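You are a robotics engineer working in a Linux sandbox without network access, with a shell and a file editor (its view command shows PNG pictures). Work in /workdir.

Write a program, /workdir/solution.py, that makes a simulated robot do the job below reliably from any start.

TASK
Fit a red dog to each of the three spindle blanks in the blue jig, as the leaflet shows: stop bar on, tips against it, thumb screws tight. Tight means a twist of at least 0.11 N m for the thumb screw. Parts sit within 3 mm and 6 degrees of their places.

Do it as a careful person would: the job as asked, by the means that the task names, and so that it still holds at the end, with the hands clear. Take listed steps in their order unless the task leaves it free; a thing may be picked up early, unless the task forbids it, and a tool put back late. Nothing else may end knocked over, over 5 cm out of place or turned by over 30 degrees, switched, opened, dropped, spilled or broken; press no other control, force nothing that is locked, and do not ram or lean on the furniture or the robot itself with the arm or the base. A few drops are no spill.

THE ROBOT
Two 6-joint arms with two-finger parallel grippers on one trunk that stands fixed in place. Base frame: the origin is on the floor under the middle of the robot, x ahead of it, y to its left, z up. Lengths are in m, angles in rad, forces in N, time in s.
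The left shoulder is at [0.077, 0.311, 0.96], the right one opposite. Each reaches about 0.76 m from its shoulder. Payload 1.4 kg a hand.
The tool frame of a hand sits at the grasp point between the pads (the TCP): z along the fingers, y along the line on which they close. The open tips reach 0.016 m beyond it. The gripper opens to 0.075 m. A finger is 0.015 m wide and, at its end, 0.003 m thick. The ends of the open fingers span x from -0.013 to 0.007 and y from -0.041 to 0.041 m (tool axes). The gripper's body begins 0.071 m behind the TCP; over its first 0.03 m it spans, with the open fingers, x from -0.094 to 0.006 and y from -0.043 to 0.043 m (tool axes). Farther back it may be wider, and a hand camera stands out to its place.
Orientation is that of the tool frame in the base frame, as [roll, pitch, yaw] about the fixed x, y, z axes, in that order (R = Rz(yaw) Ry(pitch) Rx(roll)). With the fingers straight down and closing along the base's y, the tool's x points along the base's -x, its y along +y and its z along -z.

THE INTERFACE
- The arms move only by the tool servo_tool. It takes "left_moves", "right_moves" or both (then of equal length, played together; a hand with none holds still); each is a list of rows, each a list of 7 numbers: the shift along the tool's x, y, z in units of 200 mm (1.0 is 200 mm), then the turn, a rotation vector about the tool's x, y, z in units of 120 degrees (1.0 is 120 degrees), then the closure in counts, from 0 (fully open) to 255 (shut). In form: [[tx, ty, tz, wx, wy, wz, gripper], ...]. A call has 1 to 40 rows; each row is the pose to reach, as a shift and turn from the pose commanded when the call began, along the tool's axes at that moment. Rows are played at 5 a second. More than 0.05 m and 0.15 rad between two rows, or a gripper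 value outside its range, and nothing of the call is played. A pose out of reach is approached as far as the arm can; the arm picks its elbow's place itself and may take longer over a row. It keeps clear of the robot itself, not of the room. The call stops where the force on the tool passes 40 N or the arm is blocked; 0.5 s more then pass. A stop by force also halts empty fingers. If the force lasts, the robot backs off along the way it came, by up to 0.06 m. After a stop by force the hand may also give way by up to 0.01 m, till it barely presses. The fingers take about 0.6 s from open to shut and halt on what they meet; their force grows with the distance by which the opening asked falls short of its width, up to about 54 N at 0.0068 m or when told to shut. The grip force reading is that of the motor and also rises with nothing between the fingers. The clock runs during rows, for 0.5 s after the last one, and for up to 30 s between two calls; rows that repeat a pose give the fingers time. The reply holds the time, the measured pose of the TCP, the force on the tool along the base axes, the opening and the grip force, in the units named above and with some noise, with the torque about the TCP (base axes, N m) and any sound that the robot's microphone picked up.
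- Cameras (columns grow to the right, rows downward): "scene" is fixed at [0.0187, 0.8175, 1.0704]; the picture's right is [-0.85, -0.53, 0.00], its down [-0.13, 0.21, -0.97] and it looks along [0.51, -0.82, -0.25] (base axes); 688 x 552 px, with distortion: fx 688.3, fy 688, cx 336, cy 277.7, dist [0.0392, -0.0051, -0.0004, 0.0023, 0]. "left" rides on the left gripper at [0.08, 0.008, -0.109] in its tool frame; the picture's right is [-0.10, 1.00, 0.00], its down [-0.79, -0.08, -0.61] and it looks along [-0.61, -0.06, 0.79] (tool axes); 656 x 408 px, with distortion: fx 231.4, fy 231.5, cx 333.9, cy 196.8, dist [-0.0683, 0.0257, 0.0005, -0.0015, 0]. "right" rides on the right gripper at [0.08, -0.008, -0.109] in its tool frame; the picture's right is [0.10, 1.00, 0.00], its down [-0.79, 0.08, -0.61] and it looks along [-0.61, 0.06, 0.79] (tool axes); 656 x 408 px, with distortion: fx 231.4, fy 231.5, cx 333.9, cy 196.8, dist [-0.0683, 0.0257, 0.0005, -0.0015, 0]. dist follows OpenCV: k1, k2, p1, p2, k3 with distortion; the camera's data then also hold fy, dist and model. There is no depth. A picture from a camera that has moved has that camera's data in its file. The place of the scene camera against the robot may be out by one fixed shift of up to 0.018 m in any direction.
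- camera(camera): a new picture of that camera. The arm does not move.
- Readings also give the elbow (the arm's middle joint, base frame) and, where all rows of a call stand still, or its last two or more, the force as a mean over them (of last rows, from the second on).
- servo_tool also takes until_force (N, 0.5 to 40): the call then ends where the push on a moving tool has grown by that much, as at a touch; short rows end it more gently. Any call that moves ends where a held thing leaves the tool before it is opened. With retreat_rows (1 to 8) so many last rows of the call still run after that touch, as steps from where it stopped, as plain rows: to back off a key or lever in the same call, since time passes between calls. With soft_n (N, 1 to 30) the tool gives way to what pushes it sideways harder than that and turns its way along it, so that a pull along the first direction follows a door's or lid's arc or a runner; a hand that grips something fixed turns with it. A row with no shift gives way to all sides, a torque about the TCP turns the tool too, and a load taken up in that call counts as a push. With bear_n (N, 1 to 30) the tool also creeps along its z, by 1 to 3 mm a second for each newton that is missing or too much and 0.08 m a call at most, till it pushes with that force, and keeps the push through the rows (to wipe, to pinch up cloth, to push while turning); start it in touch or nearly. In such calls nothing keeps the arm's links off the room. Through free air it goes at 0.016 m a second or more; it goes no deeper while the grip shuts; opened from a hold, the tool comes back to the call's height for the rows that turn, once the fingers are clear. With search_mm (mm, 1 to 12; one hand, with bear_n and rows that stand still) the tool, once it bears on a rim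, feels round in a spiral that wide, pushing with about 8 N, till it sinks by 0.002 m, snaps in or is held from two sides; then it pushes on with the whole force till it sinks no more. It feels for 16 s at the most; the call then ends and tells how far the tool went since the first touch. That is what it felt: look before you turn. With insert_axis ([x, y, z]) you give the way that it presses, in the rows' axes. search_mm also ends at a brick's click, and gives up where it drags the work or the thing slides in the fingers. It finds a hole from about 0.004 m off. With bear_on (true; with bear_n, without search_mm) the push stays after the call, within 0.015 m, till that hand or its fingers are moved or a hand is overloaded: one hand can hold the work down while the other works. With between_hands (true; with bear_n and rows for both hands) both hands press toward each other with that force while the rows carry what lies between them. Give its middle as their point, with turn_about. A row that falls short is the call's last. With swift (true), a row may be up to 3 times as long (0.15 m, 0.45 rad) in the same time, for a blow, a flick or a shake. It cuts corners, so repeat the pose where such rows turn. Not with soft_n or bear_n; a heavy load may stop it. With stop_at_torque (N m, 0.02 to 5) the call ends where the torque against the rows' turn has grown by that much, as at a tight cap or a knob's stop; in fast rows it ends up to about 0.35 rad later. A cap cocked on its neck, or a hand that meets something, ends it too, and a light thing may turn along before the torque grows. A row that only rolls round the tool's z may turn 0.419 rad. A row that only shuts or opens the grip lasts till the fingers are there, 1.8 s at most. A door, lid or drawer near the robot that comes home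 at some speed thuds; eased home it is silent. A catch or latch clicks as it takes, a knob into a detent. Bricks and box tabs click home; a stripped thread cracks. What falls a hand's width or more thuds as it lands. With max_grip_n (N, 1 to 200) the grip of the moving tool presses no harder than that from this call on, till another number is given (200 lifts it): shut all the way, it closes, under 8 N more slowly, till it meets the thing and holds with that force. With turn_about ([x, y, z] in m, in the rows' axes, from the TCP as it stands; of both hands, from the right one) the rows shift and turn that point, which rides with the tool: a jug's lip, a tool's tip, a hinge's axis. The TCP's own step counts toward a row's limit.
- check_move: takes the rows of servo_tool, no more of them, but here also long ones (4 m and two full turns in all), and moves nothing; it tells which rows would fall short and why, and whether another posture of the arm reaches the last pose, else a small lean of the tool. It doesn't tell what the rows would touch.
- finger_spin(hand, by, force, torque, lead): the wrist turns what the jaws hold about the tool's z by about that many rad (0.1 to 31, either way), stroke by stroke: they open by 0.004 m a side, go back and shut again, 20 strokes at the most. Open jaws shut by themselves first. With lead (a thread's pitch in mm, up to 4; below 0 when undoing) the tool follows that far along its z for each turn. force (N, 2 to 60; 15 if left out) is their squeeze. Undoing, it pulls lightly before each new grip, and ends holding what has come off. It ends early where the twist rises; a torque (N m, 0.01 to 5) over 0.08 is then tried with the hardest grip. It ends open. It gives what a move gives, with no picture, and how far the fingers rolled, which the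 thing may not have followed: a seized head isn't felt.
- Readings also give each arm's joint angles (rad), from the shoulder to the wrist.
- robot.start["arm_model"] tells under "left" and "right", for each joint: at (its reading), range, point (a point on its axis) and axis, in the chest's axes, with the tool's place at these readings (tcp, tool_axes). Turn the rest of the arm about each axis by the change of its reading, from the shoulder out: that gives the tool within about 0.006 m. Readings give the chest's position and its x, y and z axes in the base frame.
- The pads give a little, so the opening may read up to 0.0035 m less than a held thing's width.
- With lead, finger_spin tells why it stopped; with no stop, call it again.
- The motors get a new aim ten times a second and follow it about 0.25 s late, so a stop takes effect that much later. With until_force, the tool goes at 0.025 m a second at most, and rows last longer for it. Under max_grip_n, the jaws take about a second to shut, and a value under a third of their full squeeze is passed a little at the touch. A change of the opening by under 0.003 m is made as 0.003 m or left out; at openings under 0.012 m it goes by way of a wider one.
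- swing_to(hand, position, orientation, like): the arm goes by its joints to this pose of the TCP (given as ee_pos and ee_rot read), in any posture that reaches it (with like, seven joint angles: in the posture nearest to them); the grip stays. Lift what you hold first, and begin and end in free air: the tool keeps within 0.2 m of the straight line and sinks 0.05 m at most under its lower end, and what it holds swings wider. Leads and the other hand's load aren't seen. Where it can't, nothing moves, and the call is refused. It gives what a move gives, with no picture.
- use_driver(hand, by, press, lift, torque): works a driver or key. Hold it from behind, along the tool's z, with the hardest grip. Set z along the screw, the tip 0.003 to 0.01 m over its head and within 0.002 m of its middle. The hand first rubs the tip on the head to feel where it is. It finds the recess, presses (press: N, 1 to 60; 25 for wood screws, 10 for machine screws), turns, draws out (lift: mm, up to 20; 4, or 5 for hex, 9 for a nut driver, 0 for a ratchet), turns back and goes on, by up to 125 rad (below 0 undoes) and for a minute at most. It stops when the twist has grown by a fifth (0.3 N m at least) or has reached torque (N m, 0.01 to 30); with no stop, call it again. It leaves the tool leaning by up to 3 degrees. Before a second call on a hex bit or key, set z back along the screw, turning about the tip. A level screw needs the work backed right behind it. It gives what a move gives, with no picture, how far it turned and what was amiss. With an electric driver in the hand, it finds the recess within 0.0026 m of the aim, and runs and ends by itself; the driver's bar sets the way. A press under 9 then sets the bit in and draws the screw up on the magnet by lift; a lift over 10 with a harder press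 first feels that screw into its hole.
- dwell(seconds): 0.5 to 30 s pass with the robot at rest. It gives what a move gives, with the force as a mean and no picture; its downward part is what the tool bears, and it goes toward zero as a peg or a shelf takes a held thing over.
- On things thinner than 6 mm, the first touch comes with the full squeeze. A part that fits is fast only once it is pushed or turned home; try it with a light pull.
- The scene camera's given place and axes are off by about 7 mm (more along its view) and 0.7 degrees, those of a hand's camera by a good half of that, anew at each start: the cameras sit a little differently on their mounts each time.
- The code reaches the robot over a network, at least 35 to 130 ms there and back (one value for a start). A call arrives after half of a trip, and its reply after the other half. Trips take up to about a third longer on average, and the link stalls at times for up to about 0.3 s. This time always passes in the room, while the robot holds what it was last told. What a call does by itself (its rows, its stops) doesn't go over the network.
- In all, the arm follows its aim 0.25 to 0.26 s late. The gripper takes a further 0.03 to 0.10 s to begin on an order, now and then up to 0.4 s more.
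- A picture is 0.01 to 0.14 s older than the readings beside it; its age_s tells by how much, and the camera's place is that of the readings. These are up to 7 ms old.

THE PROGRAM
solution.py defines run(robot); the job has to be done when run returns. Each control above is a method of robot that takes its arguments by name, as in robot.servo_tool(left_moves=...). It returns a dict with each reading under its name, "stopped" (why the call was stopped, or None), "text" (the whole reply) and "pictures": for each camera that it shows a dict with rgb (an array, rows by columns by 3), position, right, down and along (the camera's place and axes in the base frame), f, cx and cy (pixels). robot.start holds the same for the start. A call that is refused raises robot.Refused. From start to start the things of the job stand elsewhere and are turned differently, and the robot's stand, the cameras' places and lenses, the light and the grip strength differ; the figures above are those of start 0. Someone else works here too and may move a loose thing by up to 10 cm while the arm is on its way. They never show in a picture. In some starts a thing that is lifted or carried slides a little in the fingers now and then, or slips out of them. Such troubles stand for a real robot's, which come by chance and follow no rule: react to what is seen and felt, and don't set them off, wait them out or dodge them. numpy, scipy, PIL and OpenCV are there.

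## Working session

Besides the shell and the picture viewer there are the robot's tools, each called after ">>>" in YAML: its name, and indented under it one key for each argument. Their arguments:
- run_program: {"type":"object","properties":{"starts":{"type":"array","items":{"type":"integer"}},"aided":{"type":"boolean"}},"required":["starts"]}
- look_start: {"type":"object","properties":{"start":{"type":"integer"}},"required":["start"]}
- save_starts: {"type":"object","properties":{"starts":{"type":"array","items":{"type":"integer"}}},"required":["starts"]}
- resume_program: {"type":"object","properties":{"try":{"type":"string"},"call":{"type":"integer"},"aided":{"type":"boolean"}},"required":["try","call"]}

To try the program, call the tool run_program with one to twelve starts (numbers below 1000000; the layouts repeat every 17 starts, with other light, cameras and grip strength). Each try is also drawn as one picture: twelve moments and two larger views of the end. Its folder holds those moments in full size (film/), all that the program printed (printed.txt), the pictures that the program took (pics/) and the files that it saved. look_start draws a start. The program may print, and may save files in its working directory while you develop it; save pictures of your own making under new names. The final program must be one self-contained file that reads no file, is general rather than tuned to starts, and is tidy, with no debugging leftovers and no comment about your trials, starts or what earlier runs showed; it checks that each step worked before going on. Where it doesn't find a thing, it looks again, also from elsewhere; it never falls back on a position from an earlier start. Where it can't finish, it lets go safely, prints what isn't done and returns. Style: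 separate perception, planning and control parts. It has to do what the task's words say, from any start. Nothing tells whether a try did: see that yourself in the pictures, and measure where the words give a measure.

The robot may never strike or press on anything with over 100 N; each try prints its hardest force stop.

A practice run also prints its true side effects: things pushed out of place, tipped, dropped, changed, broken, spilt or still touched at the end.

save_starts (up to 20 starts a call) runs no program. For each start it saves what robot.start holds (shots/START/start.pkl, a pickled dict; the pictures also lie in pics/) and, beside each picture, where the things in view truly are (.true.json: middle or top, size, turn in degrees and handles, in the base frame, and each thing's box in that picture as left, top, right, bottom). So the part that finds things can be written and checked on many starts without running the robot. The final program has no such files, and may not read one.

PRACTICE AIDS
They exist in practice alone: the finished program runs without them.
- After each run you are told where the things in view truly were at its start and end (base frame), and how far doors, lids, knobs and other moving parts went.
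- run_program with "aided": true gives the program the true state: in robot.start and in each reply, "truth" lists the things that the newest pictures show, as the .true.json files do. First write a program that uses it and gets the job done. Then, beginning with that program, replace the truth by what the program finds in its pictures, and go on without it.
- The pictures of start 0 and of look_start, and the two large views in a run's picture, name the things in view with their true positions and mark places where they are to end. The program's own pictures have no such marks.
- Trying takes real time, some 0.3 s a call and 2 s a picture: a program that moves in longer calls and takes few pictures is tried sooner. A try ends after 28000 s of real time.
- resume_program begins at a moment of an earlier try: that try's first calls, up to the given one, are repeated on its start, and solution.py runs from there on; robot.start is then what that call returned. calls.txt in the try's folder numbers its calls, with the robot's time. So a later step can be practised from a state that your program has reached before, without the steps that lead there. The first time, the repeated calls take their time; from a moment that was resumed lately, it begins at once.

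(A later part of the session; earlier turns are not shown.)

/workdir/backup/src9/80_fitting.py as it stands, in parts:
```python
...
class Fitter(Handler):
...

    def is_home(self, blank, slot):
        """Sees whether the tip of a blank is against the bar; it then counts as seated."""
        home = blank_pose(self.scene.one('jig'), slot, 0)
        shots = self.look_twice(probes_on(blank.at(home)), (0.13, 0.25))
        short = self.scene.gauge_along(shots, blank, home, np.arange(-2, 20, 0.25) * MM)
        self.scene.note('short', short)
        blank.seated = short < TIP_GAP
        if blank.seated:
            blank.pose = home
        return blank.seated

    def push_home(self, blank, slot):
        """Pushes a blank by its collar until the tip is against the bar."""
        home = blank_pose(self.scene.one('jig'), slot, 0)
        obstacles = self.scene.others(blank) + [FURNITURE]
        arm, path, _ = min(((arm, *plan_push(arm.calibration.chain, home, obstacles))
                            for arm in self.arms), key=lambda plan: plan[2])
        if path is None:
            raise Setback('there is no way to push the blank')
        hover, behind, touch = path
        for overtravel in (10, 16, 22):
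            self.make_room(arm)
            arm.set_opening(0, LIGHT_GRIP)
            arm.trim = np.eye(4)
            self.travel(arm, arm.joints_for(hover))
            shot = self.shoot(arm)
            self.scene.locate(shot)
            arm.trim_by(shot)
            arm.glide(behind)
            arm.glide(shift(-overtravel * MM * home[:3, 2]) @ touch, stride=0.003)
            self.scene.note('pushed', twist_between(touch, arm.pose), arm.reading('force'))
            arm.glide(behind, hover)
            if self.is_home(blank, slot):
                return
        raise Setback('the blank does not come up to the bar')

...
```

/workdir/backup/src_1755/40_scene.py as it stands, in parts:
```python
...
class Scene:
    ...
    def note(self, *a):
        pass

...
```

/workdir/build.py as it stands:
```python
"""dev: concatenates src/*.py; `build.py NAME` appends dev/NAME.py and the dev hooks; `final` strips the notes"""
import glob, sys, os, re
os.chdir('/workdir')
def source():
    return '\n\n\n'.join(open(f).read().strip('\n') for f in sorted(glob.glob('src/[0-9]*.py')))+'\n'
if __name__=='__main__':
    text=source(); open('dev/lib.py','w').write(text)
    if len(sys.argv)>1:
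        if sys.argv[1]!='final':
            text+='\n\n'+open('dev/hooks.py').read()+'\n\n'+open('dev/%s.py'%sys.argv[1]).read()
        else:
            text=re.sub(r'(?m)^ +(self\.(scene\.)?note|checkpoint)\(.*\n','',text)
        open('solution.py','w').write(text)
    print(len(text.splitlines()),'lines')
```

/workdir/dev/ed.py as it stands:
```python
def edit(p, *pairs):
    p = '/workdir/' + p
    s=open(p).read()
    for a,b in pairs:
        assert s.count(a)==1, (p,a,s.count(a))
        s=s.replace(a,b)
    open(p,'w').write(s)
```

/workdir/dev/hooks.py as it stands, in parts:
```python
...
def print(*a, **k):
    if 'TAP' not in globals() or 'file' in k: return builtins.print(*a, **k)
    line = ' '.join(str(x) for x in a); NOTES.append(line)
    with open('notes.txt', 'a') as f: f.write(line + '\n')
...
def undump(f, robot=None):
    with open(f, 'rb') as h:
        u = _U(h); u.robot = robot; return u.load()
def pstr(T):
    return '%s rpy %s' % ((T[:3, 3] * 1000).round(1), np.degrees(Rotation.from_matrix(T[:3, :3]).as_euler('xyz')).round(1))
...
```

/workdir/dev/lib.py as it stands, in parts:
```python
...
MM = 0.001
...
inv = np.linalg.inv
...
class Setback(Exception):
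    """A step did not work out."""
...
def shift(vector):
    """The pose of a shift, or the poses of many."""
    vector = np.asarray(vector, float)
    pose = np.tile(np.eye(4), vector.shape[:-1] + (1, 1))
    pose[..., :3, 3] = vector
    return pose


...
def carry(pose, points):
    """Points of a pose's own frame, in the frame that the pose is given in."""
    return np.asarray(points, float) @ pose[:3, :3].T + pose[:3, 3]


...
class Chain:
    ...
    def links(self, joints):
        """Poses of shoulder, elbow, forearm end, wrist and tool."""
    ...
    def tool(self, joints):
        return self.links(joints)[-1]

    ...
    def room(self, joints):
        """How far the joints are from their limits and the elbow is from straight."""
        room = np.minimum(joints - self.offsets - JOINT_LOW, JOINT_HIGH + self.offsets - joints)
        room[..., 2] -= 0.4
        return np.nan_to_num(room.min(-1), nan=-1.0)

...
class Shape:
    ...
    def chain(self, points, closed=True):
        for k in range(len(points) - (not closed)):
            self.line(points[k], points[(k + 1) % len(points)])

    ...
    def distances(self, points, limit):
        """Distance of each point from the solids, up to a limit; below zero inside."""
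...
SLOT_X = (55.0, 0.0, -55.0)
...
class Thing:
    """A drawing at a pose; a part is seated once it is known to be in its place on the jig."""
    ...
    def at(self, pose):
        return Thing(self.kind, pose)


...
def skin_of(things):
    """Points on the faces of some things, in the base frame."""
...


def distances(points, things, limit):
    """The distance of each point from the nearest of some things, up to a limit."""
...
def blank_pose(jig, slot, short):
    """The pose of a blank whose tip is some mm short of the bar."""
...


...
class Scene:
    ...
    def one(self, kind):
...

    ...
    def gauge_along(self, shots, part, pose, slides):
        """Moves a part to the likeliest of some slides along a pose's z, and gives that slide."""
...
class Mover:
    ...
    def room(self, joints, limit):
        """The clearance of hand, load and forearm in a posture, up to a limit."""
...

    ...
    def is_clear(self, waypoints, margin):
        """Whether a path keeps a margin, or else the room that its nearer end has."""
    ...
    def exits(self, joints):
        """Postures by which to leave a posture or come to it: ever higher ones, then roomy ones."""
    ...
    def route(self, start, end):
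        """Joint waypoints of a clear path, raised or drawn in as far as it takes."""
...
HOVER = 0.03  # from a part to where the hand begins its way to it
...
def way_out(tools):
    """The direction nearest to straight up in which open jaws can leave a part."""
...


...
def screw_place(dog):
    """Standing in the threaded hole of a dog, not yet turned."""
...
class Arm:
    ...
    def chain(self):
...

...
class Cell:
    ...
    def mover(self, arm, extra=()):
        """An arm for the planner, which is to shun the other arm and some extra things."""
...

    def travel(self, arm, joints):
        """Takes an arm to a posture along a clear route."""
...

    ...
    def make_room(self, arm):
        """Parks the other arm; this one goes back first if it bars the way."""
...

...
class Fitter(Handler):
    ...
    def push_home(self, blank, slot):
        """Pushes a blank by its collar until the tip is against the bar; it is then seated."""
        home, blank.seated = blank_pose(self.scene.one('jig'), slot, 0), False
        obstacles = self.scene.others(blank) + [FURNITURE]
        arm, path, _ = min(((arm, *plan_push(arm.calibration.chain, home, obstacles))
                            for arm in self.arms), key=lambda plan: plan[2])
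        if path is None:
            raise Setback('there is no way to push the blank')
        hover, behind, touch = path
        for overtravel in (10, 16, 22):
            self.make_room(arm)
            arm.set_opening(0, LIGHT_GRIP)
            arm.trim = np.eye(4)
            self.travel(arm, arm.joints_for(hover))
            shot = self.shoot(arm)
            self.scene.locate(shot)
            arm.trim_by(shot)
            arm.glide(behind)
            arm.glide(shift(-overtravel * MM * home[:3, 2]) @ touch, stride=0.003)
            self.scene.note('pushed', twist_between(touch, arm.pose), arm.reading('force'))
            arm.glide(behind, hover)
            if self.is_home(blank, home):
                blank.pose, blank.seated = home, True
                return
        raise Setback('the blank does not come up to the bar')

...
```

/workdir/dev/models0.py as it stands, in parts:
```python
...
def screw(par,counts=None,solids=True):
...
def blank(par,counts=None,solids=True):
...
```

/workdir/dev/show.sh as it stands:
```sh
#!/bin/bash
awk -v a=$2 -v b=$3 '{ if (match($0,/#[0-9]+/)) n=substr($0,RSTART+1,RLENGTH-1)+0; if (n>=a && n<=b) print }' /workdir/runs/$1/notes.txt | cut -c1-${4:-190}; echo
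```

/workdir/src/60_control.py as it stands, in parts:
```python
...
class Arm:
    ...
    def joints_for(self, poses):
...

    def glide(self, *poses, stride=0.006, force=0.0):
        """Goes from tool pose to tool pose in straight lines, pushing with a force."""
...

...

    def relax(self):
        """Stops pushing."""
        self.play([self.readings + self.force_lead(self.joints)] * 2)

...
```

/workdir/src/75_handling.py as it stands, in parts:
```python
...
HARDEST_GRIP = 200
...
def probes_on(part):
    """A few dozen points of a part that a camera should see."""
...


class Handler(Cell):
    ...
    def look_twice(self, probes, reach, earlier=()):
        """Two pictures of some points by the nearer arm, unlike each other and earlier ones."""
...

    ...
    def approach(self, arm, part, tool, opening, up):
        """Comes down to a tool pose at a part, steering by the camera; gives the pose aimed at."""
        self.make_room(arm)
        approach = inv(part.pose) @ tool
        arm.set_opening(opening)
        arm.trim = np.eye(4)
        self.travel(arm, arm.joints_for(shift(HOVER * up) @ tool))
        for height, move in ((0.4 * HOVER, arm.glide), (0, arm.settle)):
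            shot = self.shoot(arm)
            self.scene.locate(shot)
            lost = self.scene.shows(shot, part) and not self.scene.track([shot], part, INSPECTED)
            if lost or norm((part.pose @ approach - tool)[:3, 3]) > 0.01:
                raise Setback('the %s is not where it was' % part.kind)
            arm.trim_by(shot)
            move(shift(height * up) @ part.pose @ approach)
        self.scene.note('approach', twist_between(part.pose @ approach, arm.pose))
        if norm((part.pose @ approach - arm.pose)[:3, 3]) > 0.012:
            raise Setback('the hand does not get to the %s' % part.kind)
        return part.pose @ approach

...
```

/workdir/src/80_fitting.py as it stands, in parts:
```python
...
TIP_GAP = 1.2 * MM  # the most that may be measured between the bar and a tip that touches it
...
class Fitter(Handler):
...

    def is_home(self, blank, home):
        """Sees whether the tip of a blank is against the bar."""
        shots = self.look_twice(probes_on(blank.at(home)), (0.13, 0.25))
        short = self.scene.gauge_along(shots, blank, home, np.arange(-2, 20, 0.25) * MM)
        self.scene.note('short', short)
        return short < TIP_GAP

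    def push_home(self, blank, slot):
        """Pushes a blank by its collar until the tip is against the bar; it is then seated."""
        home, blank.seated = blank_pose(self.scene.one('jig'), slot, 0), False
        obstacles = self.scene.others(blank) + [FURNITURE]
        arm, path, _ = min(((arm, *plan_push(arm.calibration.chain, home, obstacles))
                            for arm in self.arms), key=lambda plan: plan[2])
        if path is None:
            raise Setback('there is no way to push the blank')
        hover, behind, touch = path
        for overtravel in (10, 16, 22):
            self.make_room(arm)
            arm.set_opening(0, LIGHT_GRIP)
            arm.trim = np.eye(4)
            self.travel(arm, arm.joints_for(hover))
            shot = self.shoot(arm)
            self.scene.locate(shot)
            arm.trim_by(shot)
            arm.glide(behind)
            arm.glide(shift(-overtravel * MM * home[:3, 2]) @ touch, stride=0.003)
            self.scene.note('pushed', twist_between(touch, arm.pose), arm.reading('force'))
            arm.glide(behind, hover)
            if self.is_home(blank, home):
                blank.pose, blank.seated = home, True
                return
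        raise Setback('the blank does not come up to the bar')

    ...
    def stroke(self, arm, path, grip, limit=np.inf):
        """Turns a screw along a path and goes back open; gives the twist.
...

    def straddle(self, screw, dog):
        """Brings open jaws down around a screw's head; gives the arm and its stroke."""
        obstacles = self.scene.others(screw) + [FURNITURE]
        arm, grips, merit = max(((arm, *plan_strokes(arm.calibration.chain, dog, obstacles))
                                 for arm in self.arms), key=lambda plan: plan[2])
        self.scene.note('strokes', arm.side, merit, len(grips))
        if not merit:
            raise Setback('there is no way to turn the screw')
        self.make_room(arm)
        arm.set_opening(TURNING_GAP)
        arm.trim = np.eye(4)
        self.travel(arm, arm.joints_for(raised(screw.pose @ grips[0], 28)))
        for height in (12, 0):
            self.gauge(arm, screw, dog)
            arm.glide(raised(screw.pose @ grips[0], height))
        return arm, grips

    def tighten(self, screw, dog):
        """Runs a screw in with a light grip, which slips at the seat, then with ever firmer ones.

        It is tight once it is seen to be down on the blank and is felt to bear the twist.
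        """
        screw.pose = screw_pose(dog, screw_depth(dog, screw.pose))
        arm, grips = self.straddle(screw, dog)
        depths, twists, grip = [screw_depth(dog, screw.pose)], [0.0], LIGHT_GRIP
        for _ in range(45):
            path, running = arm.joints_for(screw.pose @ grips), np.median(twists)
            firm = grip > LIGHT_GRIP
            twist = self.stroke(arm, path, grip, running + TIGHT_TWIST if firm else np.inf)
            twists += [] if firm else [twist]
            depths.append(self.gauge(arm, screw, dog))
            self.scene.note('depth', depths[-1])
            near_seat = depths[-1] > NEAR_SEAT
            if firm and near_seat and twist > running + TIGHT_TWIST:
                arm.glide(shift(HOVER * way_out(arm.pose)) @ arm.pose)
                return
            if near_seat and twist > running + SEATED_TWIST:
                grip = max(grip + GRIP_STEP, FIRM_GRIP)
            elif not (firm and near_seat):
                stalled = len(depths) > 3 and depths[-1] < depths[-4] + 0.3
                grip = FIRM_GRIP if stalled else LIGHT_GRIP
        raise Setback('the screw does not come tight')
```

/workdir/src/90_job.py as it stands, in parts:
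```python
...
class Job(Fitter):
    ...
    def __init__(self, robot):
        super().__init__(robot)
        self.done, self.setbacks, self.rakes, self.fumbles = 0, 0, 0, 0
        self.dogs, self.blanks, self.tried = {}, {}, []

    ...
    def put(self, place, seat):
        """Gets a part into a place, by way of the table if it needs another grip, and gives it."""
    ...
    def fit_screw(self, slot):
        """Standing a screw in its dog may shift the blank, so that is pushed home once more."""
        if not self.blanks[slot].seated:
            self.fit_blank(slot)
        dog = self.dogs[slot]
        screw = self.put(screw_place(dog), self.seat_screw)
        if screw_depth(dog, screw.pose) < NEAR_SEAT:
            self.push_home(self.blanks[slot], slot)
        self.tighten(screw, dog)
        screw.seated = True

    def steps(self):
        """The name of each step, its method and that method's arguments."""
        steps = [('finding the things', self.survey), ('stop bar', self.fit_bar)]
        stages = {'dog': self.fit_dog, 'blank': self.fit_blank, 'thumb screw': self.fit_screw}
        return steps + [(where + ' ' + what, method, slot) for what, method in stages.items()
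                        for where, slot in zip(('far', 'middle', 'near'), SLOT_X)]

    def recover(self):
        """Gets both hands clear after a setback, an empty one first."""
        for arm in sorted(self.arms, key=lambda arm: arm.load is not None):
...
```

```bash
cd /workdir && python3 build.py x_all >/dev/null; for r in runs/04[234]_start*; do echo -n "$(basename $r): "; grep -h ' short ' $r/notes.txt | grep -v '\[#' | awk '{printf "%.2f ", $3*1000}'; echo; done; sed -n 1,316p src/30_vision.py
```

```text
042_start40: -1.75 0.25 -0.75 -0.50 -0.25 -0.25 
042_start41: -1.25 0.50 -2.00 0.00 0.00 -1.00 
042_start42: -0.75 0.00 -0.50 -0.75 -0.25 -1.25 
042_start44: -1.00 0.25 -0.75 -0.50 -0.25 -0.25 
042_start45: -1.00 -1.00 0.75 0.00 -1.00 -1.25 
042_start46: -0.50 -0.50 -0.50 -0.50 -0.25 0.50 
042_start47: -1.00 -0.25 -0.75 -0.50 -0.75 -0.75 
042_start48: -1.00 -1.25 -1.00 -0.75 -0.50 -0.75 
042_start49: -1.00 -0.50 0.50 0.25 0.00 3.25 
042_start51: -0.75 0.50 -0.75 -0.50 -0.50 -0.50 
043_start52: -1.25 -0.75 0.00 -0.75 0.00 -0.50 
043_start53: -0.75 -0.50 0.25 -0.50 -0.25 -1.00 
043_start54: -0.50 -0.75 -0.50 -0.50 -0.50 -0.50 
043_start55: -1.00 -1.00 0.00 -1.00 -0.25 -1.00 
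043_start56: -0.75 -0.75 -0.25 1.00 -0.25 -0.50 
043_start57: -1.50 -0.25 -0.50 -0.25 -0.50 -0.50 
043_start58: 0.25 -0.50 -0.25 -0.75 -0.75 -1.00 
043_start59: -1.00 -0.75 -0.25 -0.75 0.25 0.00 
043_start60: -1.25 0.75 -0.75 -0.50 -0.25 -0.25 
043_start61: -1.00 -0.75 -1.25 -0.75 -0.50 -0.75 
044_start62: -0.75 -1.25 -0.75 -0.75 -0.50 -0.75 
044_start63: -1.25 -0.75 0.00 -1.25 -0.50 -0.25 
044_start64: -0.50 -1.25 -0.25 -1.50 -1.00 -0.75 
044_start65: -1.25 0.00 -1.50 -1.00 -0.75 -0.25 
044_start66: -1.50 -0.50 -0.50 -0.25 -0.75 -0.25 
044_start67: -1.50 -0.25 -0.25 -0.50 -1.00 -0.75 
044_start68: -1.00 -0.50 -0.50 -0.50 -1.00 -1.25 
044_start69: -0.75 0.25 -1.00 -1.25 -0.75 -0.50 
044_start70: -1.25 -0.75 -0.25 -1.00 -0.50 -0.75 
044_start71: -0.50 -0.50 -1.25 -0.75 -0.75 -0.25 
# ======================================================================================
# Perception: pictures and outlines
# ======================================================================================

def stiffness(turns, shifts):
    """The weight matrix of a belief in a pose, from its standard deviations."""
    return np.diag(1 / np.r_[np.broadcast_to(turns, 3), np.broadcast_to(shifts, 3)] ** 2)


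FREE = stiffness(20 * DEG, 15 * MM)
FIXED = stiffness(0.001 * DEG, 0.001 * MM)
EDGE_NOISE = 1.0  # in pixels
SECTORS = 8  # edge directions that are told apart
UNTOLD = 0.375  # the trace of a colour where a picture cannot tell, between 0 and 1


def disc(radius):
    return cv2.getStructuringElement(cv2.MORPH_ELLIPSE, (2 * radius + 1,) * 2)


def white_balance(picture):
    """Gains that undo a hand camera's colour cast, by the grey gripper at the picture's foot."""
    red, _, blue = np.asarray(picture['rgb'])[-80:, 270:400].mean((0, 1))
    return np.float32((1.05 * blue / red) ** (0.43 * (X - Z)))


def colour_mask(image, name):
    """The pixels that have a named colour, whatever their brightness."""
    red, green, blue = np.moveaxis(cv2.GaussianBlur(image, (0, 0), 0.7) + 2, -1, 0)
    top = np.maximum(np.maximum(red, green), blue)
    low = np.minimum(np.minimum(red, green), blue)
    yellow = (np.minimum(red, green) - blue > 0.45 * top) & (red > 0.95 * green) & (top > 25)
    scarlet = (red > 1.75 * green) & (red > 1.75 * blue) & (top > 25)
    grey = top - low < 0.25 * top
    return {'yellow': yellow, 'red': scarlet,
            'blue': (blue > 1.45 * red) & (blue > 1.12 * green) & (top > 25),
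            'wood': (red > 1.08 * green) & (red > 1.3 * blue) & (top > 25) & ~yellow & ~scarlet,
            'white': grey & (top > 70), 'steel': (top - low < 0.18 * top) & (top > 45)}[name]


class Shot:
    """One picture of a hand camera, with the belief in where that camera was."""

    def __init__(self, picture, balance, side, readings, gap, bystanders):
        self.side, self.readings, self.gap, self.bystanders = side, readings, gap, bystanders
        self.rgb, self.balance = np.asarray(picture['rgb'], np.uint8), balance
        self.lens = np.array([[picture['f'], 0, picture['cx']],
                              [0, picture.get('fy', picture['f']), picture['cy']], [0, 0, 1.0]])
        self.distortion = np.array(picture.get('dist', np.zeros(5)), float)
        self.pose, self.weight = np.eye(4), FIXED
        self.covered = np.zeros(self.rgb.shape[:2], bool)

    @property
    def eye(self):
        return self.pose[:3, 3]

    @functools.lru_cache(3)
    def image(self):
        return self.rgb * self.balance

    @functools.lru_cache(60)
    def colour(self, name):
        return colour_mask(self.image(), name)

    def pixels(self, points, pose=None):
        """Pixels of base frame points; far outside the picture for those behind the lens."""
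        pose = self.pose if pose is None else pose
        local = (points - pose[:3, 3]) @ pose[:3, :3]
        depth = np.maximum(local[..., 2], 1e-3)
        x, y = np.clip(local[..., 0] / depth, -2.5, 2.5), np.clip(local[..., 1] / depth, -2.5, 2.5)
        k1, k2, p1, p2, k3 = self.distortion
        r2 = x * x + y * y
        gain = 1 + r2 * (k1 + r2 * (k2 + r2 * k3))
        bent = np.stack([x * gain + 2 * p1 * x * y + p2 * (r2 + 2 * x * x),
                         y * gain + p1 * (r2 + 2 * y * y) + 2 * p2 * x * y], -1)
        pixels = bent * np.diag(self.lens)[:2] + self.lens[:2, 2]
        return np.where(local[..., 2:] > 0.015, pixels, -1e4)

    def ray(self, pixel):
        """The direction in which a pixel looks, in the base frame."""
        flat = cv2.undistortPoints(np.array([[pixel]], float), self.lens, self.distortion).ravel()
        return unit(self.pose[:3, :3] @ np.r_[flat, 1])

    def cells(self, pixels):
        """Row and column of each pixel, and whether it is in the open part of the picture."""
        height, width = self.covered.shape
        column = np.clip(np.rint(pixels[..., 0]), 0, width - 1).astype(int)
        row = np.clip(np.rint(pixels[..., 1]), 0, height - 1).astype(int)
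        inside = (column > 2) & (column < width - 3) & (row > 2) & (row < height - 3)
        return row, column, inside & ~self.covered[row, column]

    def silhouette(self, things, swell, colours=None):
        """The pixels that some things, or their solids of some colours, take up; swollen a bit."""
        mask = np.zeros(self.covered.shape, np.uint8)
        for thing in things:
            points, owners = SKINS[thing.kind]
            for owner, colour in enumerate(thing.shape.colours):
                if colours is None or colour in colours:
                    pixels = self.pixels(carry(thing.pose, points[owners == owner]))
                    pixels = pixels[np.abs(pixels).max(1) < 900].round().astype(np.int32)
                    if len(pixels) > 2:
                        cv2.fillConvexPoly(mask, cv2.convexHull(pixels), 1)
        return cv2.dilate(mask, disc(swell)) > 0

    def traces(self, colour, scenery):
        """1 where a colour shows that the scenery does not explain, 0 where it does not show."""
        shown = self.colour(colour).astype(np.uint8)
        explained = self.silhouette(scenery, 4, [colour]) | self.silhouette(scenery, 12, ['white'])
        if colour == 'steel':
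            shown = cv2.dilate(shown, disc(1))
            explained |= cv2.erode(self.silhouette([WORKTOP], 0).astype(np.uint8), disc(8)) == 0
            jigs = [thing for thing in scenery if thing.kind == 'jig']
            explained |= self.silhouette(jigs, 4, [None])
        untold = self.covered | self.silhouette(self.bystanders, 4) | explained & (shown > 0)
        return np.where(untold, np.float32(UNTOLD), shown)

    def sample(self, values, points):
        """A map's values where some points appear."""
        row, column, inside = self.cells(self.pixels(points))
        return np.where(inside, values[row, column], UNTOLD)

    @functools.lru_cache(9)
    def edge_maps(self, slack):
        """For each sector of directions: is there an edge that way within some pixels?"""
        smooth = cv2.GaussianBlur(self.image(), (0, 0), 0.8)
        du, dv = cv2.Sobel(smooth, -1, 1, 0) / 8, cv2.Sobel(smooth, -1, 0, 1) / 8
        slopes = [norm(du * np.float32(np.cos(a)) + dv * np.float32(np.sin(a)), axis=2)
                  for a in np.arange(SECTORS) * np.pi / SECTORS]
        maps = []
        for k, slope in enumerate(slopes):
            sharp = np.maximum(slope - slopes[k - SECTORS // 2] - 0.5, 0)
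            near = cv2.dilate(sharp / (sharp + 4), disc(slack))
            maps.append((255 * cv2.GaussianBlur(near, (0, 0), 0.5 + slack / 2)).astype(np.uint8))
        return np.array(maps)

    def find_edges(self, pixels, normals, reach, shiny, knurled):
        """The offset along each normal to the likeliest edge, and that edge's clarity.

        shiny is 1 or -1 where a steel rod lies that way along the normal. Its highlights pass
        for edges, so only hue counts in a wide search and wherever it gets brighter inward.
        On a knurled flank the grooves do, so changes of shade count for little.
        """
        steps = np.arange(-reach - 1.5, reach + 1.51, 0.5)
        tangents = normals @ [[0, -1], [1, 0]]
        profile = 0
        for aside in (-1, 0, 1):
            spots = (pixels + aside * tangents)[:, None] + steps[:, None] * normals[:, None]
            profile = profile + cv2.remap(self.image(), spots.astype(np.float32), None,
                                          cv2.INTER_CUBIC, borderMode=cv2.BORDER_REPLICATE) / 3
        change = profile[:, 3:] - profile[:, :-3]
        brighter = change.mean(2, keepdims=True)
        glare = brighter * shiny[:, None, None] > 0 if reach < 3 else shiny.any()
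        change = np.where(glare, 1.8 * change - 1.75 * brighter, change)
        hue = unit(profile[knurled, 3:] + profile[knurled, :-3])
        shading = hue * np.sum(change[knurled] * hue, axis=2, keepdims=True)
        change[knurled] = 1.8 * change[knurled] - 1.75 * shading
        slope = norm(change, axis=2) / 1.5
        middles = (steps[4:-1] + steps[1:-4]) / 2
        before, here, after = slope[:, :-2], slope[:, 1:-1], slope[:, 2:]
        offsets = middles + 0.25 * (before - after) / np.minimum(before - 2 * here + after, -1e-6)
        merit = ((here >= before) & (here > after) & (here > 2)) * here / (here + 12)
        merit = merit * np.exp(-0.5 * (middles / (0.8 * reach)) ** 2)
        best = np.arange(len(pixels)), merit.argmax(1)
        found = merit[best] > 0
        return np.where(found, offsets[best], 0), found * here[best] ** 2 / (here[best] ** 2 + 64)


def unhidden(eye, points, things, owner=None):
    """Which points, of an owner or of none, can be seen from an eye past some things."""
    seen = np.ones(len(points), bool)
    for thing in ([owner] if owner else []) + things:
        rays = points[seen] - eye
        to_middle = thing.middle - eye
        along = np.clip(rays @ to_middle / (np.sum(rays ** 2, axis=1) + 1e-12), 0, 1)
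        if (norm(along[:, None] * rays - to_middle, axis=1) < thing.shape.size).any():
            back = inv(thing.pose)
            swell = 0.7 * MM if 'finger' in thing.kind and thing is not owner else -0.15 * MM
            seen[seen] = ~thing.shape.hides(carry(back, eye), carry(back, points[seen]), swell)
    return seen


def outline(shot, view, thing, blockers, crop=True):
    """A thing's visible edge points from a camera pose, with their pixels, normals and numbers."""
    eye = view[:3, 3]
    points = carry(thing.pose, thing.shape.edge_points(carry(inv(thing.pose), eye)))
    pixels = shot.pixels(points, view)
    chosen = np.nonzero(shot.cells(pixels)[2] if crop else pixels[:, 0] > -1e3)[0]
    chosen = chosen[unhidden(eye, points[chosen], blockers, thing)]
    ahead = points[chosen] + 1e-4 * thing.shape.directions[chosen] @ thing.pose[:3, :3].T
    normals = unit(shot.pixels(ahead, view) - pixels[chosen]) @ [[0, 1], [-1, 0]]
    return points[chosen], pixels[chosen], normals, chosen


def uncrowded(pixels, normals, strokes):
    """Which edge points have no other edge running close beside them."""
    clear = np.ones(len(pixels), bool)
    if len(pixels):
        pairs = cKDTree(pixels).query_pairs(4.0, output_type='ndarray')
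        a, b = np.r_[pairs, pairs[:, ::-1]].T
        step = pixels[b] - pixels[a]
        beside = np.abs(np.sum(step * normals[a], axis=1))
        parallel = np.abs(np.sum(normals[a] * normals[b], axis=1)) > 0.8
        clear[a[(strokes[a] != strokes[b]) & parallel & (beside > 0.3) & (beside < 2.2)
                & (np.sum(step ** 2, axis=1) - beside ** 2 < 4)]] = False
    return clear


@dataclass
class Fit:
    """Poses and weights of the shots and then the things, and how well each thing matched."""
    poses: list
    weights: list
    match: np.ndarray
    support: np.ndarray


def edge_evidence(shot, view, thing, blockers, reach):
    """Compares a thing's outline from a camera pose with the edges within a reach (pixels).

    Gives, for each visible edge point, how twists of camera and thing move it across its edge,
    the offset to the edge that was found, and that edge's clarity; None if too few are visible.
    """
    points, pixels, normals, chosen = outline(shot, view, thing, blockers)
    if reach < 3:
        kept = uncrowded(pixels, normals, thing.shape.numbers[chosen])
        points, pixels, normals, chosen = points[kept], pixels[kept], normals[kept], chosen[kept]
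    if len(points) < 3:
        return None
    shiny = -np.sign(thing.shape.radii[chosen]) * (thing.kind == 'blank')
    knurled = (np.abs(thing.shape.radii[chosen]) > 0.01) & (thing.kind == 'screw')
    slope = np.stack([np.sum((shot.pixels(points + 1e-5 * axis, view) - pixels) * normals, axis=1)
                      / 1e-5 for axis in (X, Y, Z)], 1)
    effect = np.c_[-np.cross(points - view[:3, 3], slope), -slope,
                   np.cross(points - thing.pose[:3, 3], slope), slope]
    return effect, *shot.find_edges(pixels, normals, reach, shiny, knurled)


def align(shots, things, weights, scenery=(), reaches=(5, 3, 2, 2), shot_weights=None):
    """Moves cameras and things until the things' outlines lie on the edges in the pictures.

    The weights hold them back at their present poses. The scenery only blocks the view.
    There is one round for each of the reaches, within which edges are looked for.
    """
    beliefs = [body.pose for body in list(shots) + list(things)]
    poses = list(beliefs)
    size = 6 * len(poses)
    prior = np.zeros((size, size))
    for k, weight in enumerate(list(shot_weights or [s.weight for s in shots]) + list(weights)):
        prior[6 * k:6 * k + 6, 6 * k:6 * k + 6] = weight
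    for reach in reaches:
        placed = [thing.at(pose) for thing, pose in zip(things, poses[len(shots):])]
        blocks = []
        for (s, shot), (t, thing) in itertools.product(enumerate(shots), enumerate(placed)):
            blockers = placed[:t] + placed[t + 1:] + list(scenery) + shot.bystanders
            evidence = edge_evidence(shot, poses[s], thing, blockers, reach)
            if evidence:
                first = 6 * (len(shots) + t)
                blocks.append((t, np.r_[6 * s:6 * s + 6, first:first + 6], *evidence))
        pull = prior @ np.concatenate([twist_between(*pair) for pair in zip(poses, beliefs)])
        step = np.zeros(size)
        for width in reach / np.array([1, 2, 3, 4]):
            total, push = prior.copy(), pull.copy()
            for _, columns, effect, offsets, clarity in blocks:
                trust = clarity / (1 + ((offsets - effect @ step[columns]) / width) ** 2) ** 2
                weighted = effect.T * trust / EDGE_NOISE ** 2
                total[np.ix_(columns, columns)] += weighted @ effect
                push[columns] += weighted @ offsets
            step = np.linalg.solve(total, push)
        poses = [nudge(pose, twist) for pose, twist in zip(poses, step.reshape(-1, 6))]
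    hits, support = np.zeros(len(things)), np.zeros(len(things))
    for t, columns, effect, offsets, clarity in blocks:
        hits[t] += np.sum((np.abs(offsets - effect @ step[columns]) < 0.8) & (clarity > 0.1))
        support[t] += len(offsets)
    spread = inv(total)
    return Fit(poses, [inv(spread[k:k + 6, k:k + 6]) for k in range(0, size, 6)],
               hits / np.maximum(support, 1), support)


def painted_points(shot, thing, blockers):
    """Visible points of a thing's coloured faces, by colour."""
    points, owners = SKINS[thing.kind]
    points = carry(thing.pose, points)
    colours = np.array(thing.shape.colours)[owners]
    seen = unhidden(shot.eye, points, blockers, thing)
    return {name: points[seen & (colours == name)] for name in set(thing.shape.colours) - {None}}


def colour_match(shots, thing, scenery):
    """For each of a thing's colours, the share of its visible surface that has that colour."""
    counts = {}
    for shot in shots:
        for name, points in painted_points(shot, thing, scenery + shot.bystanders).items():
            row, column, inside = shot.cells(shot.pixels(points))
            near = cv2.dilate(shot.colour(name).astype(np.uint8), np.ones((3, 3)))
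            hits = near[row, column][inside].sum()
            counts[name] = counts.get(name, 0) + np.array([hits, inside.sum()])
    return {name: (hits + 1) / (count + 3) for name, (hits, count) in counts.items()}


def rate_guesses(shots, thing, offsets, scenery, slack):
    """How well a thing matches the pictures when it is shifted by each of some offsets."""
    edge_sum, edge_count, colour_sum, colour_count = np.zeros((4, len(offsets)))
    for shot in shots:
        blockers = scenery + shot.bystanders
        points, _, normals, _ = outline(shot, shot.pose, thing, blockers, crop=False)
        thin = slice(None, None, len(points) // 150 + 1)
        sector = np.rint(heading(normals[thin]) / np.pi * SECTORS).astype(int) % SECTORS
        row, column, inside = shot.cells(shot.pixels(points[thin] + offsets[:, None]))
        edge_sum += np.sum(shot.edge_maps(slack)[sector, row, column] * inside, axis=1) / 255
        edge_count += inside.sum(1)
        for name, points in painted_points(shot, thing, blockers).items():
            thin = slice(None, None, len(points) // 80 + 1)
            row, column, inside = shot.cells(shot.pixels(points[thin] + offsets[:, None]))
            colour_sum += np.sum(shot.colour(name)[row, column] & inside, axis=1)
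            colour_count += inside.sum(1)
    return edge_sum / (edge_count + 15) + 0.6 * colour_sum / (colour_count + 8)
```

```bash
cd /workdir && python3 - <<'E'
exec(open('/workdir/dev/ed.py').read())
edit('src/80_fitting.py',
('''    def is_home(self, blank, home):
        """Sees whether the tip of a blank is against the bar."""
        shots = self.look_twice(probes_on(blank.at(home)), (0.13, 0.25))
        short = self.scene.gauge_along(shots, blank, home, np.arange(-2, 20, 0.25) * MM)
        self.scene.note('short', short)
        return short < TIP_GAP

    def push_home(self, blank, slot):
        """Pushes a blank by its collar until the tip is against the bar; it is then seated."""
''','''    def is_home(self, blank, slot):
        """Sees whether the tip of a blank is against the bar; only then is the blank seated."""
        home, blank.seated = blank_pose(self.scene.one('jig'), slot, 0), False
        shots = self.look_twice(probes_on(blank.at(home)), (0.13, 0.25))
        short = self.scene.gauge_along(shots, blank, home, np.arange(-2, 20, 0.25) * MM)
        self.scene.note('short', short)
        if short < TIP_GAP:
            blank.pose, blank.seated = home, True
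        return blank.seated

    def push_home(self, blank, slot):
        """Pushes a blank by its collar until the tip is against the bar."""
'''),
('''            if self.is_home(blank, home):
                blank.pose, blank.seated = home, True
                return
''','''            if self.is_home(blank, slot):
                return
'''),
('''    def straddle(self, screw, dog):
        """Brings open jaws down around a screw's head; gives the arm and its stroke."""
''','''    def straddle(self, screw, dog, sense):
        """Brings open jaws around a screw's head; gives the arm and its stroke, in (1) or out."""
'''),
('''            raise Setback('there is no way to turn the screw')
''','''            raise Setback('there is no way to turn the screw')
        grips = grips[::sense]
'''),
('''    def tighten(self, screw, dog):
''','''    def loosen(self, screw, dog):
        """Takes a tight screw off its blank by one stroke."""
        screw.seated = False
        arm, grips = self.straddle(screw, dog, -1)
        self.stroke(arm, arm.joints_for(screw.pose @ grips), HARDEST_GRIP)
        arm.leave()

    def tighten(self, screw, dog):
'''),
("arm, grips = self.straddle(screw, dog)\n","arm, grips = self.straddle(screw, dog, 1)\n"),
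('''                arm.glide(shift(HOVER * way_out(arm.pose)) @ arm.pose)
                return
''','''                screw.seated = True
                arm.leave()
                return
'''))
edit('src/75_handling.py',
('''        arm.glide(shift(HOVER * way_out(arm.pose)) @ arm.pose)
        return part
''','''        arm.leave()
        return part
'''),
('''                arm.glide(shift(HOVER * way_out(arm.pose)) @ arm.pose)
''','''                arm.leave()
'''))
edit('src/60_control.py',
('''    def relax(self):
''','''    def leave(self):
        """Draws the open jaws off what is between them."""
        self.glide(shift(HOVER * way_out(self.pose)) @ self.pose)

    def relax(self):
'''))
edit('src/90_job.py',
("self.dogs, self.blanks, self.tried = {}, {}, []","self.dogs, self.blanks, self.screws, self.tried = {}, {}, {}, []"),
("        screw = self.put(screw_place(dog), self.seat_screw)\n","        screw = self.screws[slot] = self.put(screw_place(dog), self.seat_screw)\n"),
('''        self.tighten(screw, dog)
        screw.seated = True
''','''        self.tighten(screw, dog)

    def check_tips(self):
        """Work on its neighbours may shift a blank; it is then freed, and fitted anew."""
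        for slot in SLOT_X:
            if not self.screws[slot].seated:
                self.fit_screw(slot)
        for slot in SLOT_X:
            if not self.is_home(self.blanks[slot], slot):
                self.loosen(self.screws[slot], self.dogs[slot])
                raise Setback('a blank has left the bar')
'''),
('''        return steps + [(where + ' ' + what, method, slot) for what, method in stages.items()
                        for where, slot in zip(('far', 'middle', 'near'), SLOT_X)]
''','''        steps += [(where + ' ' + what, method, slot) for what, method in stages.items()
                  for where, slot in zip(('far', 'middle', 'near'), SLOT_X)]
        return steps + [('tips against the bar', self.check_tips)]
'''))
E
python3 build.py x_all; dev/show.sh 044_start67 64 260 | cut -c1-200 | head -70; ls runs/044_start67/ck*
```

```text
3297 lines
#64 adopt blank 0.8192 459 [ 438.3 -217.6  770.7] rpy [174.   89.8  83.5]
#64 adopt blank 0.6755 527 [ 488.  -218.   771.6] rpy [179.3  88.7  89.3]
#64 adopt blank 0.8399 331 [ 538.5 -219.3  770.2] rpy [ -2.6  89.7 -93.9]
#64 adopt bar 0.8622 503 [542.6 256.6 749.4] rpy [-23.5  89.5  10.5]
#64 adopt dog 0.8462 507 [438.4 164.5 798.6] rpy [  0.3  -0.1 121.8]
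#64 adopt dog 0.8162 468 [376.6 267.6 798.6] rpy [  0.5  -0.3 -60.7]
#64 adopt dog 0.8103 390 [407.5 216.1 798.4] rpy [ -0.7  -0.  121.1]
#64 adopt screw 0.707 363 [383.6 178.3 761.7] rpy [  2.1  88.8 -72. ]
#64 adopt screw 0.7736 455 [335.2  47.5 751.5] rpy [ -0.   87.1 154.5]
#64 adopt screw 0.7832 226 [257.9 205.3 750. ] rpy [ 69.2  87.2 -49.9]
checkpoint 64 finding_the_things clock 124.0 cpu 57
#71 adopt bar 0.9568 555 [542.6 255.8 749.2] rpy [142.9  89.7 177.1]
#71 plan left 3.033 False [-11.   10.4  -0. ] rpy [ -90.    0. -126.] (-0.18 0.89 1.78 0.2 1 2.07)
#88 approach rot [-0.4   0.5   0.68] mm [0.95 2.89 5.42]
#89 gap 0.0216 0.022 rot [-0.47  0.52  0.65] mm [0.76 2.79 5.62]
#91 hold ((1 91) (0.94 113) (0.92 97) (0.95 167)) rot [-0.04  0.7   0.59] mm [-1.15  0.02 -0.33]
#91 aside
#103 adopt bar 0.9326 519 [458.2 520.5 812.2] rpy [90.2 -0.4 45.3]
#103 plan left 1.863 True [ -0.    8.6 -12.5] rpy [  0. -42.  90.] (-0.88 0.96 1.45 0.82 0.75 1.44)
stop bar: no clear path
checkpoint 104 setback clock 234.3 cpu 93
#114 adopt bar 0.9622 555 [458.  520.5 811.9] rpy [90.3 -0.4 45.2]
#114 plan left 3.066 True [-0.  11.  10.4] rpy [-180.   54.   90.] (-0.19 1.07 1.13 1.09 2.24 -1.01)
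stop bar: no clear path
checkpoint 115 setback clock 271.8 cpu 110
#125 adopt bar 0.9708 548 [458.2 520.6 811.8] rpy [90.2 -0.4 45.2]
#125 plan left 3.14 True [ -0.   26.  -10.4] rpy [  0. -54.  90.] (-0.83 0.85 1.47 0.86 0.95 1.52)
stop bar: no clear path
checkpoint 126 setback clock 305.6 cpu 133
#136 adopt bar 0.9547 552 [458.1 520.6 811.9] rpy [90.3 -0.3 45.2]
#136 plan left 3.19 True [ -0.  -26.4 -12.5] rpy [  0. -42.  90.] (-0.88 1.05 1.44 0.75 0.75 1.44)
stop bar: no clear path
checkpoint 137 setback clock 345.5 cpu 153
#147 adopt bar 0.9656 552 [458.  520.6 811.9] rpy [90.2 -0.4 45.1]
#147 plan left 3.86 True [ -0.   46.  -10.4] rpy [  0. -54.  90.] (-0.83 0.81 1.45 0.92 0.96 1.52)
stop bar: no clear path
checkpoint 148 setback clock 382.7 cpu 176
#158 adopt bar 0.9689 547 [458.  520.6 811.9] rpy [90.2 -0.4 45.3]
#158 plan left 4.15 True [ -0.    7.2 -13.3] rpy [  0. -36.  90.] (-0.9 1.02 1.42 0.85 0.65 1.39)
stop bar: no clear path
checkpoint 159 setback clock 422.7 cpu 197
#169 adopt bar 0.962 552 [458.  520.6 811.9] rpy [90.2 -0.4 45.1]
#169 plan left 4.206 True [ -0.  -24.   10.4] rpy [-180.   54.   90.] (-0.19 1.14 1.15 1 2.24 -1.01)
stop bar: no clear path
checkpoint 170 setback clock 460.9 cpu 214
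#180 adopt bar 0.9547 552 [458.1 520.7 811.9] rpy [90.2 -0.4 45.2]
#180 plan left 4.584 True [-0.  27.   9.2] rpy [180.  60.  90.] (-0.21 0.96 1.22 1.03 2.15 -1.08)
stop bar: no clear path
checkpoint 181 setback clock 494.7 cpu 232
#191 adopt bar 0.9674 552 [458.1 520.6 811.7] rpy [90.2 -0.4 45.2]
#191 plan left 4.709 True [ -0.  -24.  -10.4] rpy [  0. -54.  90.] (-0.83 0.95 1.49 0.73 0.96 1.52)
stop bar: no clear path
checkpoint 192 setback clock 529.4 cpu 254
#202 adopt bar 0.9583 552 [458.2 520.5 811.8] rpy [90.2 -0.4 45.2]
#202 plan left 5.153 True [ -0.   42.2 -13.3] rpy [  0. -36.  90.] (-0.9 0.94 1.41 0.93 0.65 1.39)
stop bar: no clear path
checkpoint 203 setback clock 568.2 cpu 278
#213 adopt bar 0.9655 550 [458.1 520.6 811.8] rpy [90.2 -0.4 45.2]
#213 plan left 5.301 True [-0.  -4.  10.4] rpy [-180.   54.   90.] (-0.19 1.1 1.14 1.05 2.24 -1.01)
stop bar: no clear path
checkpoint 214 setback clock 608.8 cpu 296
#224 adopt bar 0.9511 552 [458.1 520.7 811.8] rpy [90.2 -0.4 45.1]
#224 plan left 5.429 True [-0.  12.  -9.2] rpy [  0. -60.  90.] (-0.79 0.65 1.88 0.33 1.08 1.74)
#242 approach rot [0.04 0.02 0.07] mm [-0.59  1.12 -0.74]
#243 gap 0.0156 0.016 rot [-0.11  0.02  0.19] mm [-0.59  0.03 -0.63]
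#245 hold ((0.64 22) (0.96 24) (1 81) (1 25)) rot [  0.86 -11.6   -0.2 ] mm [-9.43  0.01 -5.17]
#256 bar miss [-0.2   1.36 -8.59]

runs/044_start67/ck_1031_middle_thumb_screw.pkl
runs/044_start67/ck_1038_setback.pkl
runs/044_start67/ck_104_setback.pkl
runs/044_start67/ck_115_setback.pkl
runs/044_start67/ck_1233_near_thumb_screw.pkl
runs/044_start67/ck_1234_end.pkl
runs/044_start67/ck_126_setback.pkl
runs/044_start67/ck_137_setback.pkl
runs/044_start67/ck_148_setback.pkl
runs/044_start67/ck_159_setback.pkl
runs/044_start67/ck_170_setback.pkl
runs/044_start67/ck_181_setback.pkl
runs/044_start67/ck_192_setback.pkl
runs/044_start67/ck_203_setback.pkl
runs/044_start67/ck_214_setback.pkl
runs/044_start67/ck_262_stop_bar.pkl
runs/044_start67/ck_308_far_dog.pkl
runs/044_start67/ck_345_middle_dog.pkl
runs/044_start67/ck_382_near_dog.pkl
runs/044_start67/ck_438_far_blank.pkl
runs/044_start67/ck_493_middle_blank.pkl
runs/044_start67/ck_548_near_blank.pkl
runs/044_start67/ck_64_finding_the_things.pkl
runs/044_start67/ck_817_far_thumb_screw.pkl
```

```bash
cd /workdir && cat dev/dv.py; cat > /tmp/r1.py <<'E'
exec(open('/workdir/dev/dv.py').read())
job=undump('runs/044_start67/ck_104_setback.pkl'); 
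class L: pass
arm=job.arms[0]
print(job.link.reply.keys() if hasattr(job.link,'reply') else None)
bar=job.scene.one('bar'); tool=job.tried[-1]
print(pstr(bar.pose),pstr(tool),arm.gap,arm.joints, job.unseen)
hover=shift(HOVER*way_out(tool))@tool
q=arm.joints_for(hover); m=job.mover(arm)
print('room start',m.room(arm.joints,.06),'end',m.room(q,.06))
for e in m.exits(q): print('exit',e,'%.4f'%m.room(e,.06),m.is_clear([e,q],.012),m.is_clear([arm.joints,e],.012),pstr(m.chain.tool(e)))
for e in m.exits(arm.joints): print('exit',e,'%.4f'%m.room(e,.06),m.is_clear([arm.joints,e],.012))
for t in m.obstacles:
    _, elbow, wrist, _, tl = m.chain.links(q)
    pts=np.r_[carry(tl,m.points),skin_of([Thing('forearm', elbow), Thing('wrist', wrist)])]
    print(t.kind,'%.4f'%distances(pts,[t],.06).min())
E
python3 /tmp/r1.py
```

```text
import subprocess, os; os.environ.get("NOBUILD") or subprocess.run(["python3","/workdir/build.py"],stdout=subprocess.DEVNULL)
exec(compile(open('/workdir/dev/lib.py').read(),'/workdir/dev/lib.py','exec'))
exec(compile(open('/workdir/dev/hooks.py').read(),'/workdir/dev/hooks.py','exec'))
exec(compile(open('/workdir/dev/off.py').read(),'/workdir/dev/off.py','exec'))
dict_keys(['stopped', 'text', 'clock', 'left_ee_pos', 'left_ee_rot', 'left_force', 'left_mean force', 'left_moment', 'left_finger_gap', 'left_grip_force', 'left_joint angles', 'left_elbow', 'right_ee_pos', 'right_ee_rot', 'right_force', 'right_mean force', 'right_moment', 'right_finger_gap', 'right_grip_force', 'right_joint angles', 'right_elbow', "left joints allow a turn about the tool's z of", 'chest position', 'chest axes', 'pictures'])
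[458.2 520.6 812.2] rpy [90.2 -0.4 45.3] [449.3 529.3 820.8] rpy [-179.4  -47.8  -45.1] 0.0246 [-0.19  0.86  1.38  1.01  1.81 -1.83] []
room start 0.02581627507868712 end 0.004299999999999866
exit [-0.88  0.9   1.44  0.9   0.75  1.44] 0.0043 True False [449.1 529.1 850.8] rpy [-179.4  -47.8  -45.1]
exit [-0.88  0.84  1.44  0.96  0.75  1.44] 0.0012 False False [446.9 526.8 876.1] rpy [-179.4  -47.8  -45.1]
exit [-0.88  0.78  1.44  1.02  0.75  1.44] 0.0049 False False [443.7 523.2 901.2] rpy [-179.4  -47.8  -45.1]
exit [-0.88  0.7   1.44  1.1   0.75  1.44] 0.0370 False False [437.9 516.8 934.2] rpy [-179.4  -47.8  -45.1]
exit [-0.88  0.6   1.44  1.2   0.75  1.44] 0.0600 False False [428.3 505.8 974.2] rpy [-179.4  -47.8  -45.1]
exit [-0.88  0.45  1.44  1.35  0.75  1.44] 0.0600 False False [ 409.3  483.8 1031.1] rpy [-179.4  -47.8  -45.1]
exit [-1.03  0.91  1.21  1.28  0.78  1.22] 0.0561 False False [399.1 579.1 900.8] rpy [-179.4  -47.8  -45.1]
exit [-0.86  1.17  0.71  1.34  0.75  1.46] 0.0357 False False [499.1 579.1 900.8] rpy [-179.4  -47.8  -45.1]
exit [-0.19  0.86  1.38  1.01  1.81 -1.83] 0.0258 True
exit [-0.19  0.8   1.38  1.07  1.81 -1.83] 0.0279 True
exit [-0.19  0.74  1.38  1.13  1.81 -1.83] 0.0334 True
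exit [-0.19  0.66  1.38  1.21  1.81 -1.83] 0.0319 True
exit [-0.19  0.56  1.38  1.31  1.81 -1.83] 0.0391 True
exit [-0.19  0.41  1.38  1.43  1.81 -1.83] 0.0600 True
exit [-0.08  0.58  1.64  1.05  1.79 -1.73] 0.0600 True
exit [-0.07  0.77  1.33  1.18  1.79 -1.72] 0.0600 True
screw 0.0600
screw 0.0600
blank board 0.0600
screw 0.0600
dog board 0.0600
blank 0.0600
blank 0.0600
blank 0.0600
jig 0.0600
dog 0.0600
dog 0.0600
dog 0.0600
leaflet 0.0600
bar 0.0043
furniture 0.0600
```

```bash
cd /workdir && cat > /tmp/r1.py <<'E'
exec(open('/workdir/dev/dv.py').read())
for n in (104,115,126,137,148,159,170,181,192,203,214):
    job=undump('runs/044_start67/ck_%d_setback.pkl'%n); arm=job.arms[0]
    bar=job.scene.one('bar'); tool=job.tried[-1]
    hover=shift(HOVER*way_out(tool))@tool; out=[]
    for back in (.03,.04,.05):
        h=hover@shift(-back*Z); q=arm.joints_for(h); m=job.mover(arm)
        try: r=len(m.route(arm.joints,q))
        except Setback: r='none'
        out.append('%.3f %s'%(m.room(q,.06),r))
    print(n,'%.3f'%(skin_of([bar])[:,2].max()-hover[2,3]),out)
E
python3 /tmp/r1.py
```

```text
104 0.031 ['0.007 4', '0.015 4', '0.022 4']
115 0.030 ['0.003 4', '0.009 4', '0.015 4']
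126 0.014 ['0.004 4', '0.009 4', '0.017 4']
137 0.066 ['0.007 4', '0.015 4', '0.022 4']
148 -0.006 ['0.016 4', '0.024 4', '0.032 4']
159 0.033 ['0.010 4', '0.018 4', '0.026 4']
170 0.065 ['0.003 4', '0.009 4', '0.015 4']
181 0.014 ['0.005 4', '0.012 4', '0.019 4']
192 0.064 ['0.004 4', '0.008 4', '0.014 4']
203 -0.002 ['0.013 4', '0.021 4', '0.027 4']
214 0.045 ['0.003 4', '0.009 4', '0.015 4']
```

```bash
cd /workdir && python3 - <<'E'
exec(open('/workdir/dev/ed.py').read())
edit('src/75_handling.py',
('''        """Comes down to a tool pose at a part, steering by the camera; gives the pose aimed at."""
        self.make_room(arm)
        approach = inv(part.pose) @ tool
''','''        """Comes down to a tool pose at a part, steering by the camera; gives the pose aimed at.

        A part so tall that the hovering jaws would be around it is met from farther back.
        """
        self.make_room(arm)
        approach, hover = inv(part.pose) @ tool, shift(HOVER * up) @ tool
        if skin_of([part])[:, 2].max() > hover[2, 3] - 0.012:
            hover = hover @ shift(-0.05 * Z)
'''),
("self.travel(arm, arm.joints_for(shift(HOVER * up) @ tool))","self.travel(arm, arm.joints_for(hover))"))
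E
python3 build.py x_all; dev/show.sh 044_start67 1025 1075 | cut -c1-200 | head -30;  dev/show.sh 044_start63 373 470 | cut -c1-200 | head -60
```

```text
3302 lines
#1026 stroke 36 19 0.0207 (0.22 0.22) [-2.5  0.1  1. ]
#1030 depth 13.36
checkpoint 1031 middle_thumb_screw clock 2152.9 cpu 481
#1038 adopt screw 0.0008185 270 [270.2 214.1 744.9] rpy [ -3.4  72.1 -75.2]
#1038 adopt screw 0.7298 216 [216.7 109.  749.2] rpy [ -0.7  76.4 -27.5]
near thumb screw: the screw is not where it was
checkpoint 1038 setback clock 2169.4 cpu 488
#1048 adopt screw 0.8054 257 [219.7 116.8 753. ] rpy [ -7.3  70.8 -30.2]
#1048 plan left 0.5811 True [-4.3  0.   5.5] rpy [180.  42. 180.] (0.71 0.91 1.73 1.04 1.4 0.2)
#1065 approach rot [ 0.2   0.26 -0.17] mm [-1.09 -0.75  1.54]
#1066 gap 0.0207 0.022 rot [ 0.29  0.21 -0.23] mm [-1.1  -0.65  1.53]
#1068 hold ((0.81 115) (0.8 116) (0.8 115) (0.73 129)) rot [-0.21 -0.42  0.21] mm [-0.38  0.21  0.06]

#373 short 0
checkpoint 373 near_blank clock 685.9 cpu 156
#381 adopt screw 0.003785 271 [453.5 324.8 759.2] rpy [  7.9  74.9 -74. ]
#381 adopt screw 0.853 279 [459.  396.7 751.6] rpy [  80.8   89.9 -111.6]
far thumb screw: the screw is not where it was
checkpoint 381 setback clock 702.1 cpu 162
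#391 adopt screw 0.6791 328 [458.9 397.2 751.3] rpy [  0.2  87.4 165.9]
#391 plan left 0.4714 False [9.  0.  0.7] rpy [180. -78. 180.] (-0.22 0.81 1.63 0.58 1.5 -0.46)
#400 approach rot [ 0.12  0.13 -0.21] mm [-0.52 -1.13  0.25]
#401 gap 0.0207 0.022 rot [ 0.12  0.13 -0.21] mm [-0.61 -1.03  0.25]
#403 hold ((0.87 84) (0.87 84) (0.86 85) (0.88 33)) rot [-0.11  0.01 -0.52] mm [-0.95 -0.17  1.18]
#403 aside
#408 search screw [0.4  0.41]
#415 search screw [0.47 0.44]
#422 adopt screw 0.9116 147 [390.8 417.5 752.6] rpy [ 11.7  71.  105.3]
#422 search screw [0.27 0.42]
#429 search screw [0.48 0.29]
#436 adopt screw 0.7842 277 [401.3 221.1 751.1] rpy [-16.3  89.5  83.6]
#443 adopt screw 0.7998 338 [401.5 221.5 750.9] rpy [-6.  88.7 93.2]
#443 plan left 0.9278 True [-6.6  0.   6.2] rpy [180.  54. 180.] (-0.18 0.75 2.12 0.31 0.97 1.55)
#460 approach rot [-0.55 -0.   -0.09] mm [ 0.01 -1.2   1.66]
#461 gap 0.0207 0.022 rot [-0.56  0.09 -0.16] mm [-0.29 -1.4   1.67]
#463 hold ((0.9 125) (0.91 130) (0.91 128) (0.85 130)) rot [-0.12 -2.29  0.15] mm [0.31 0.36 0.93]
```

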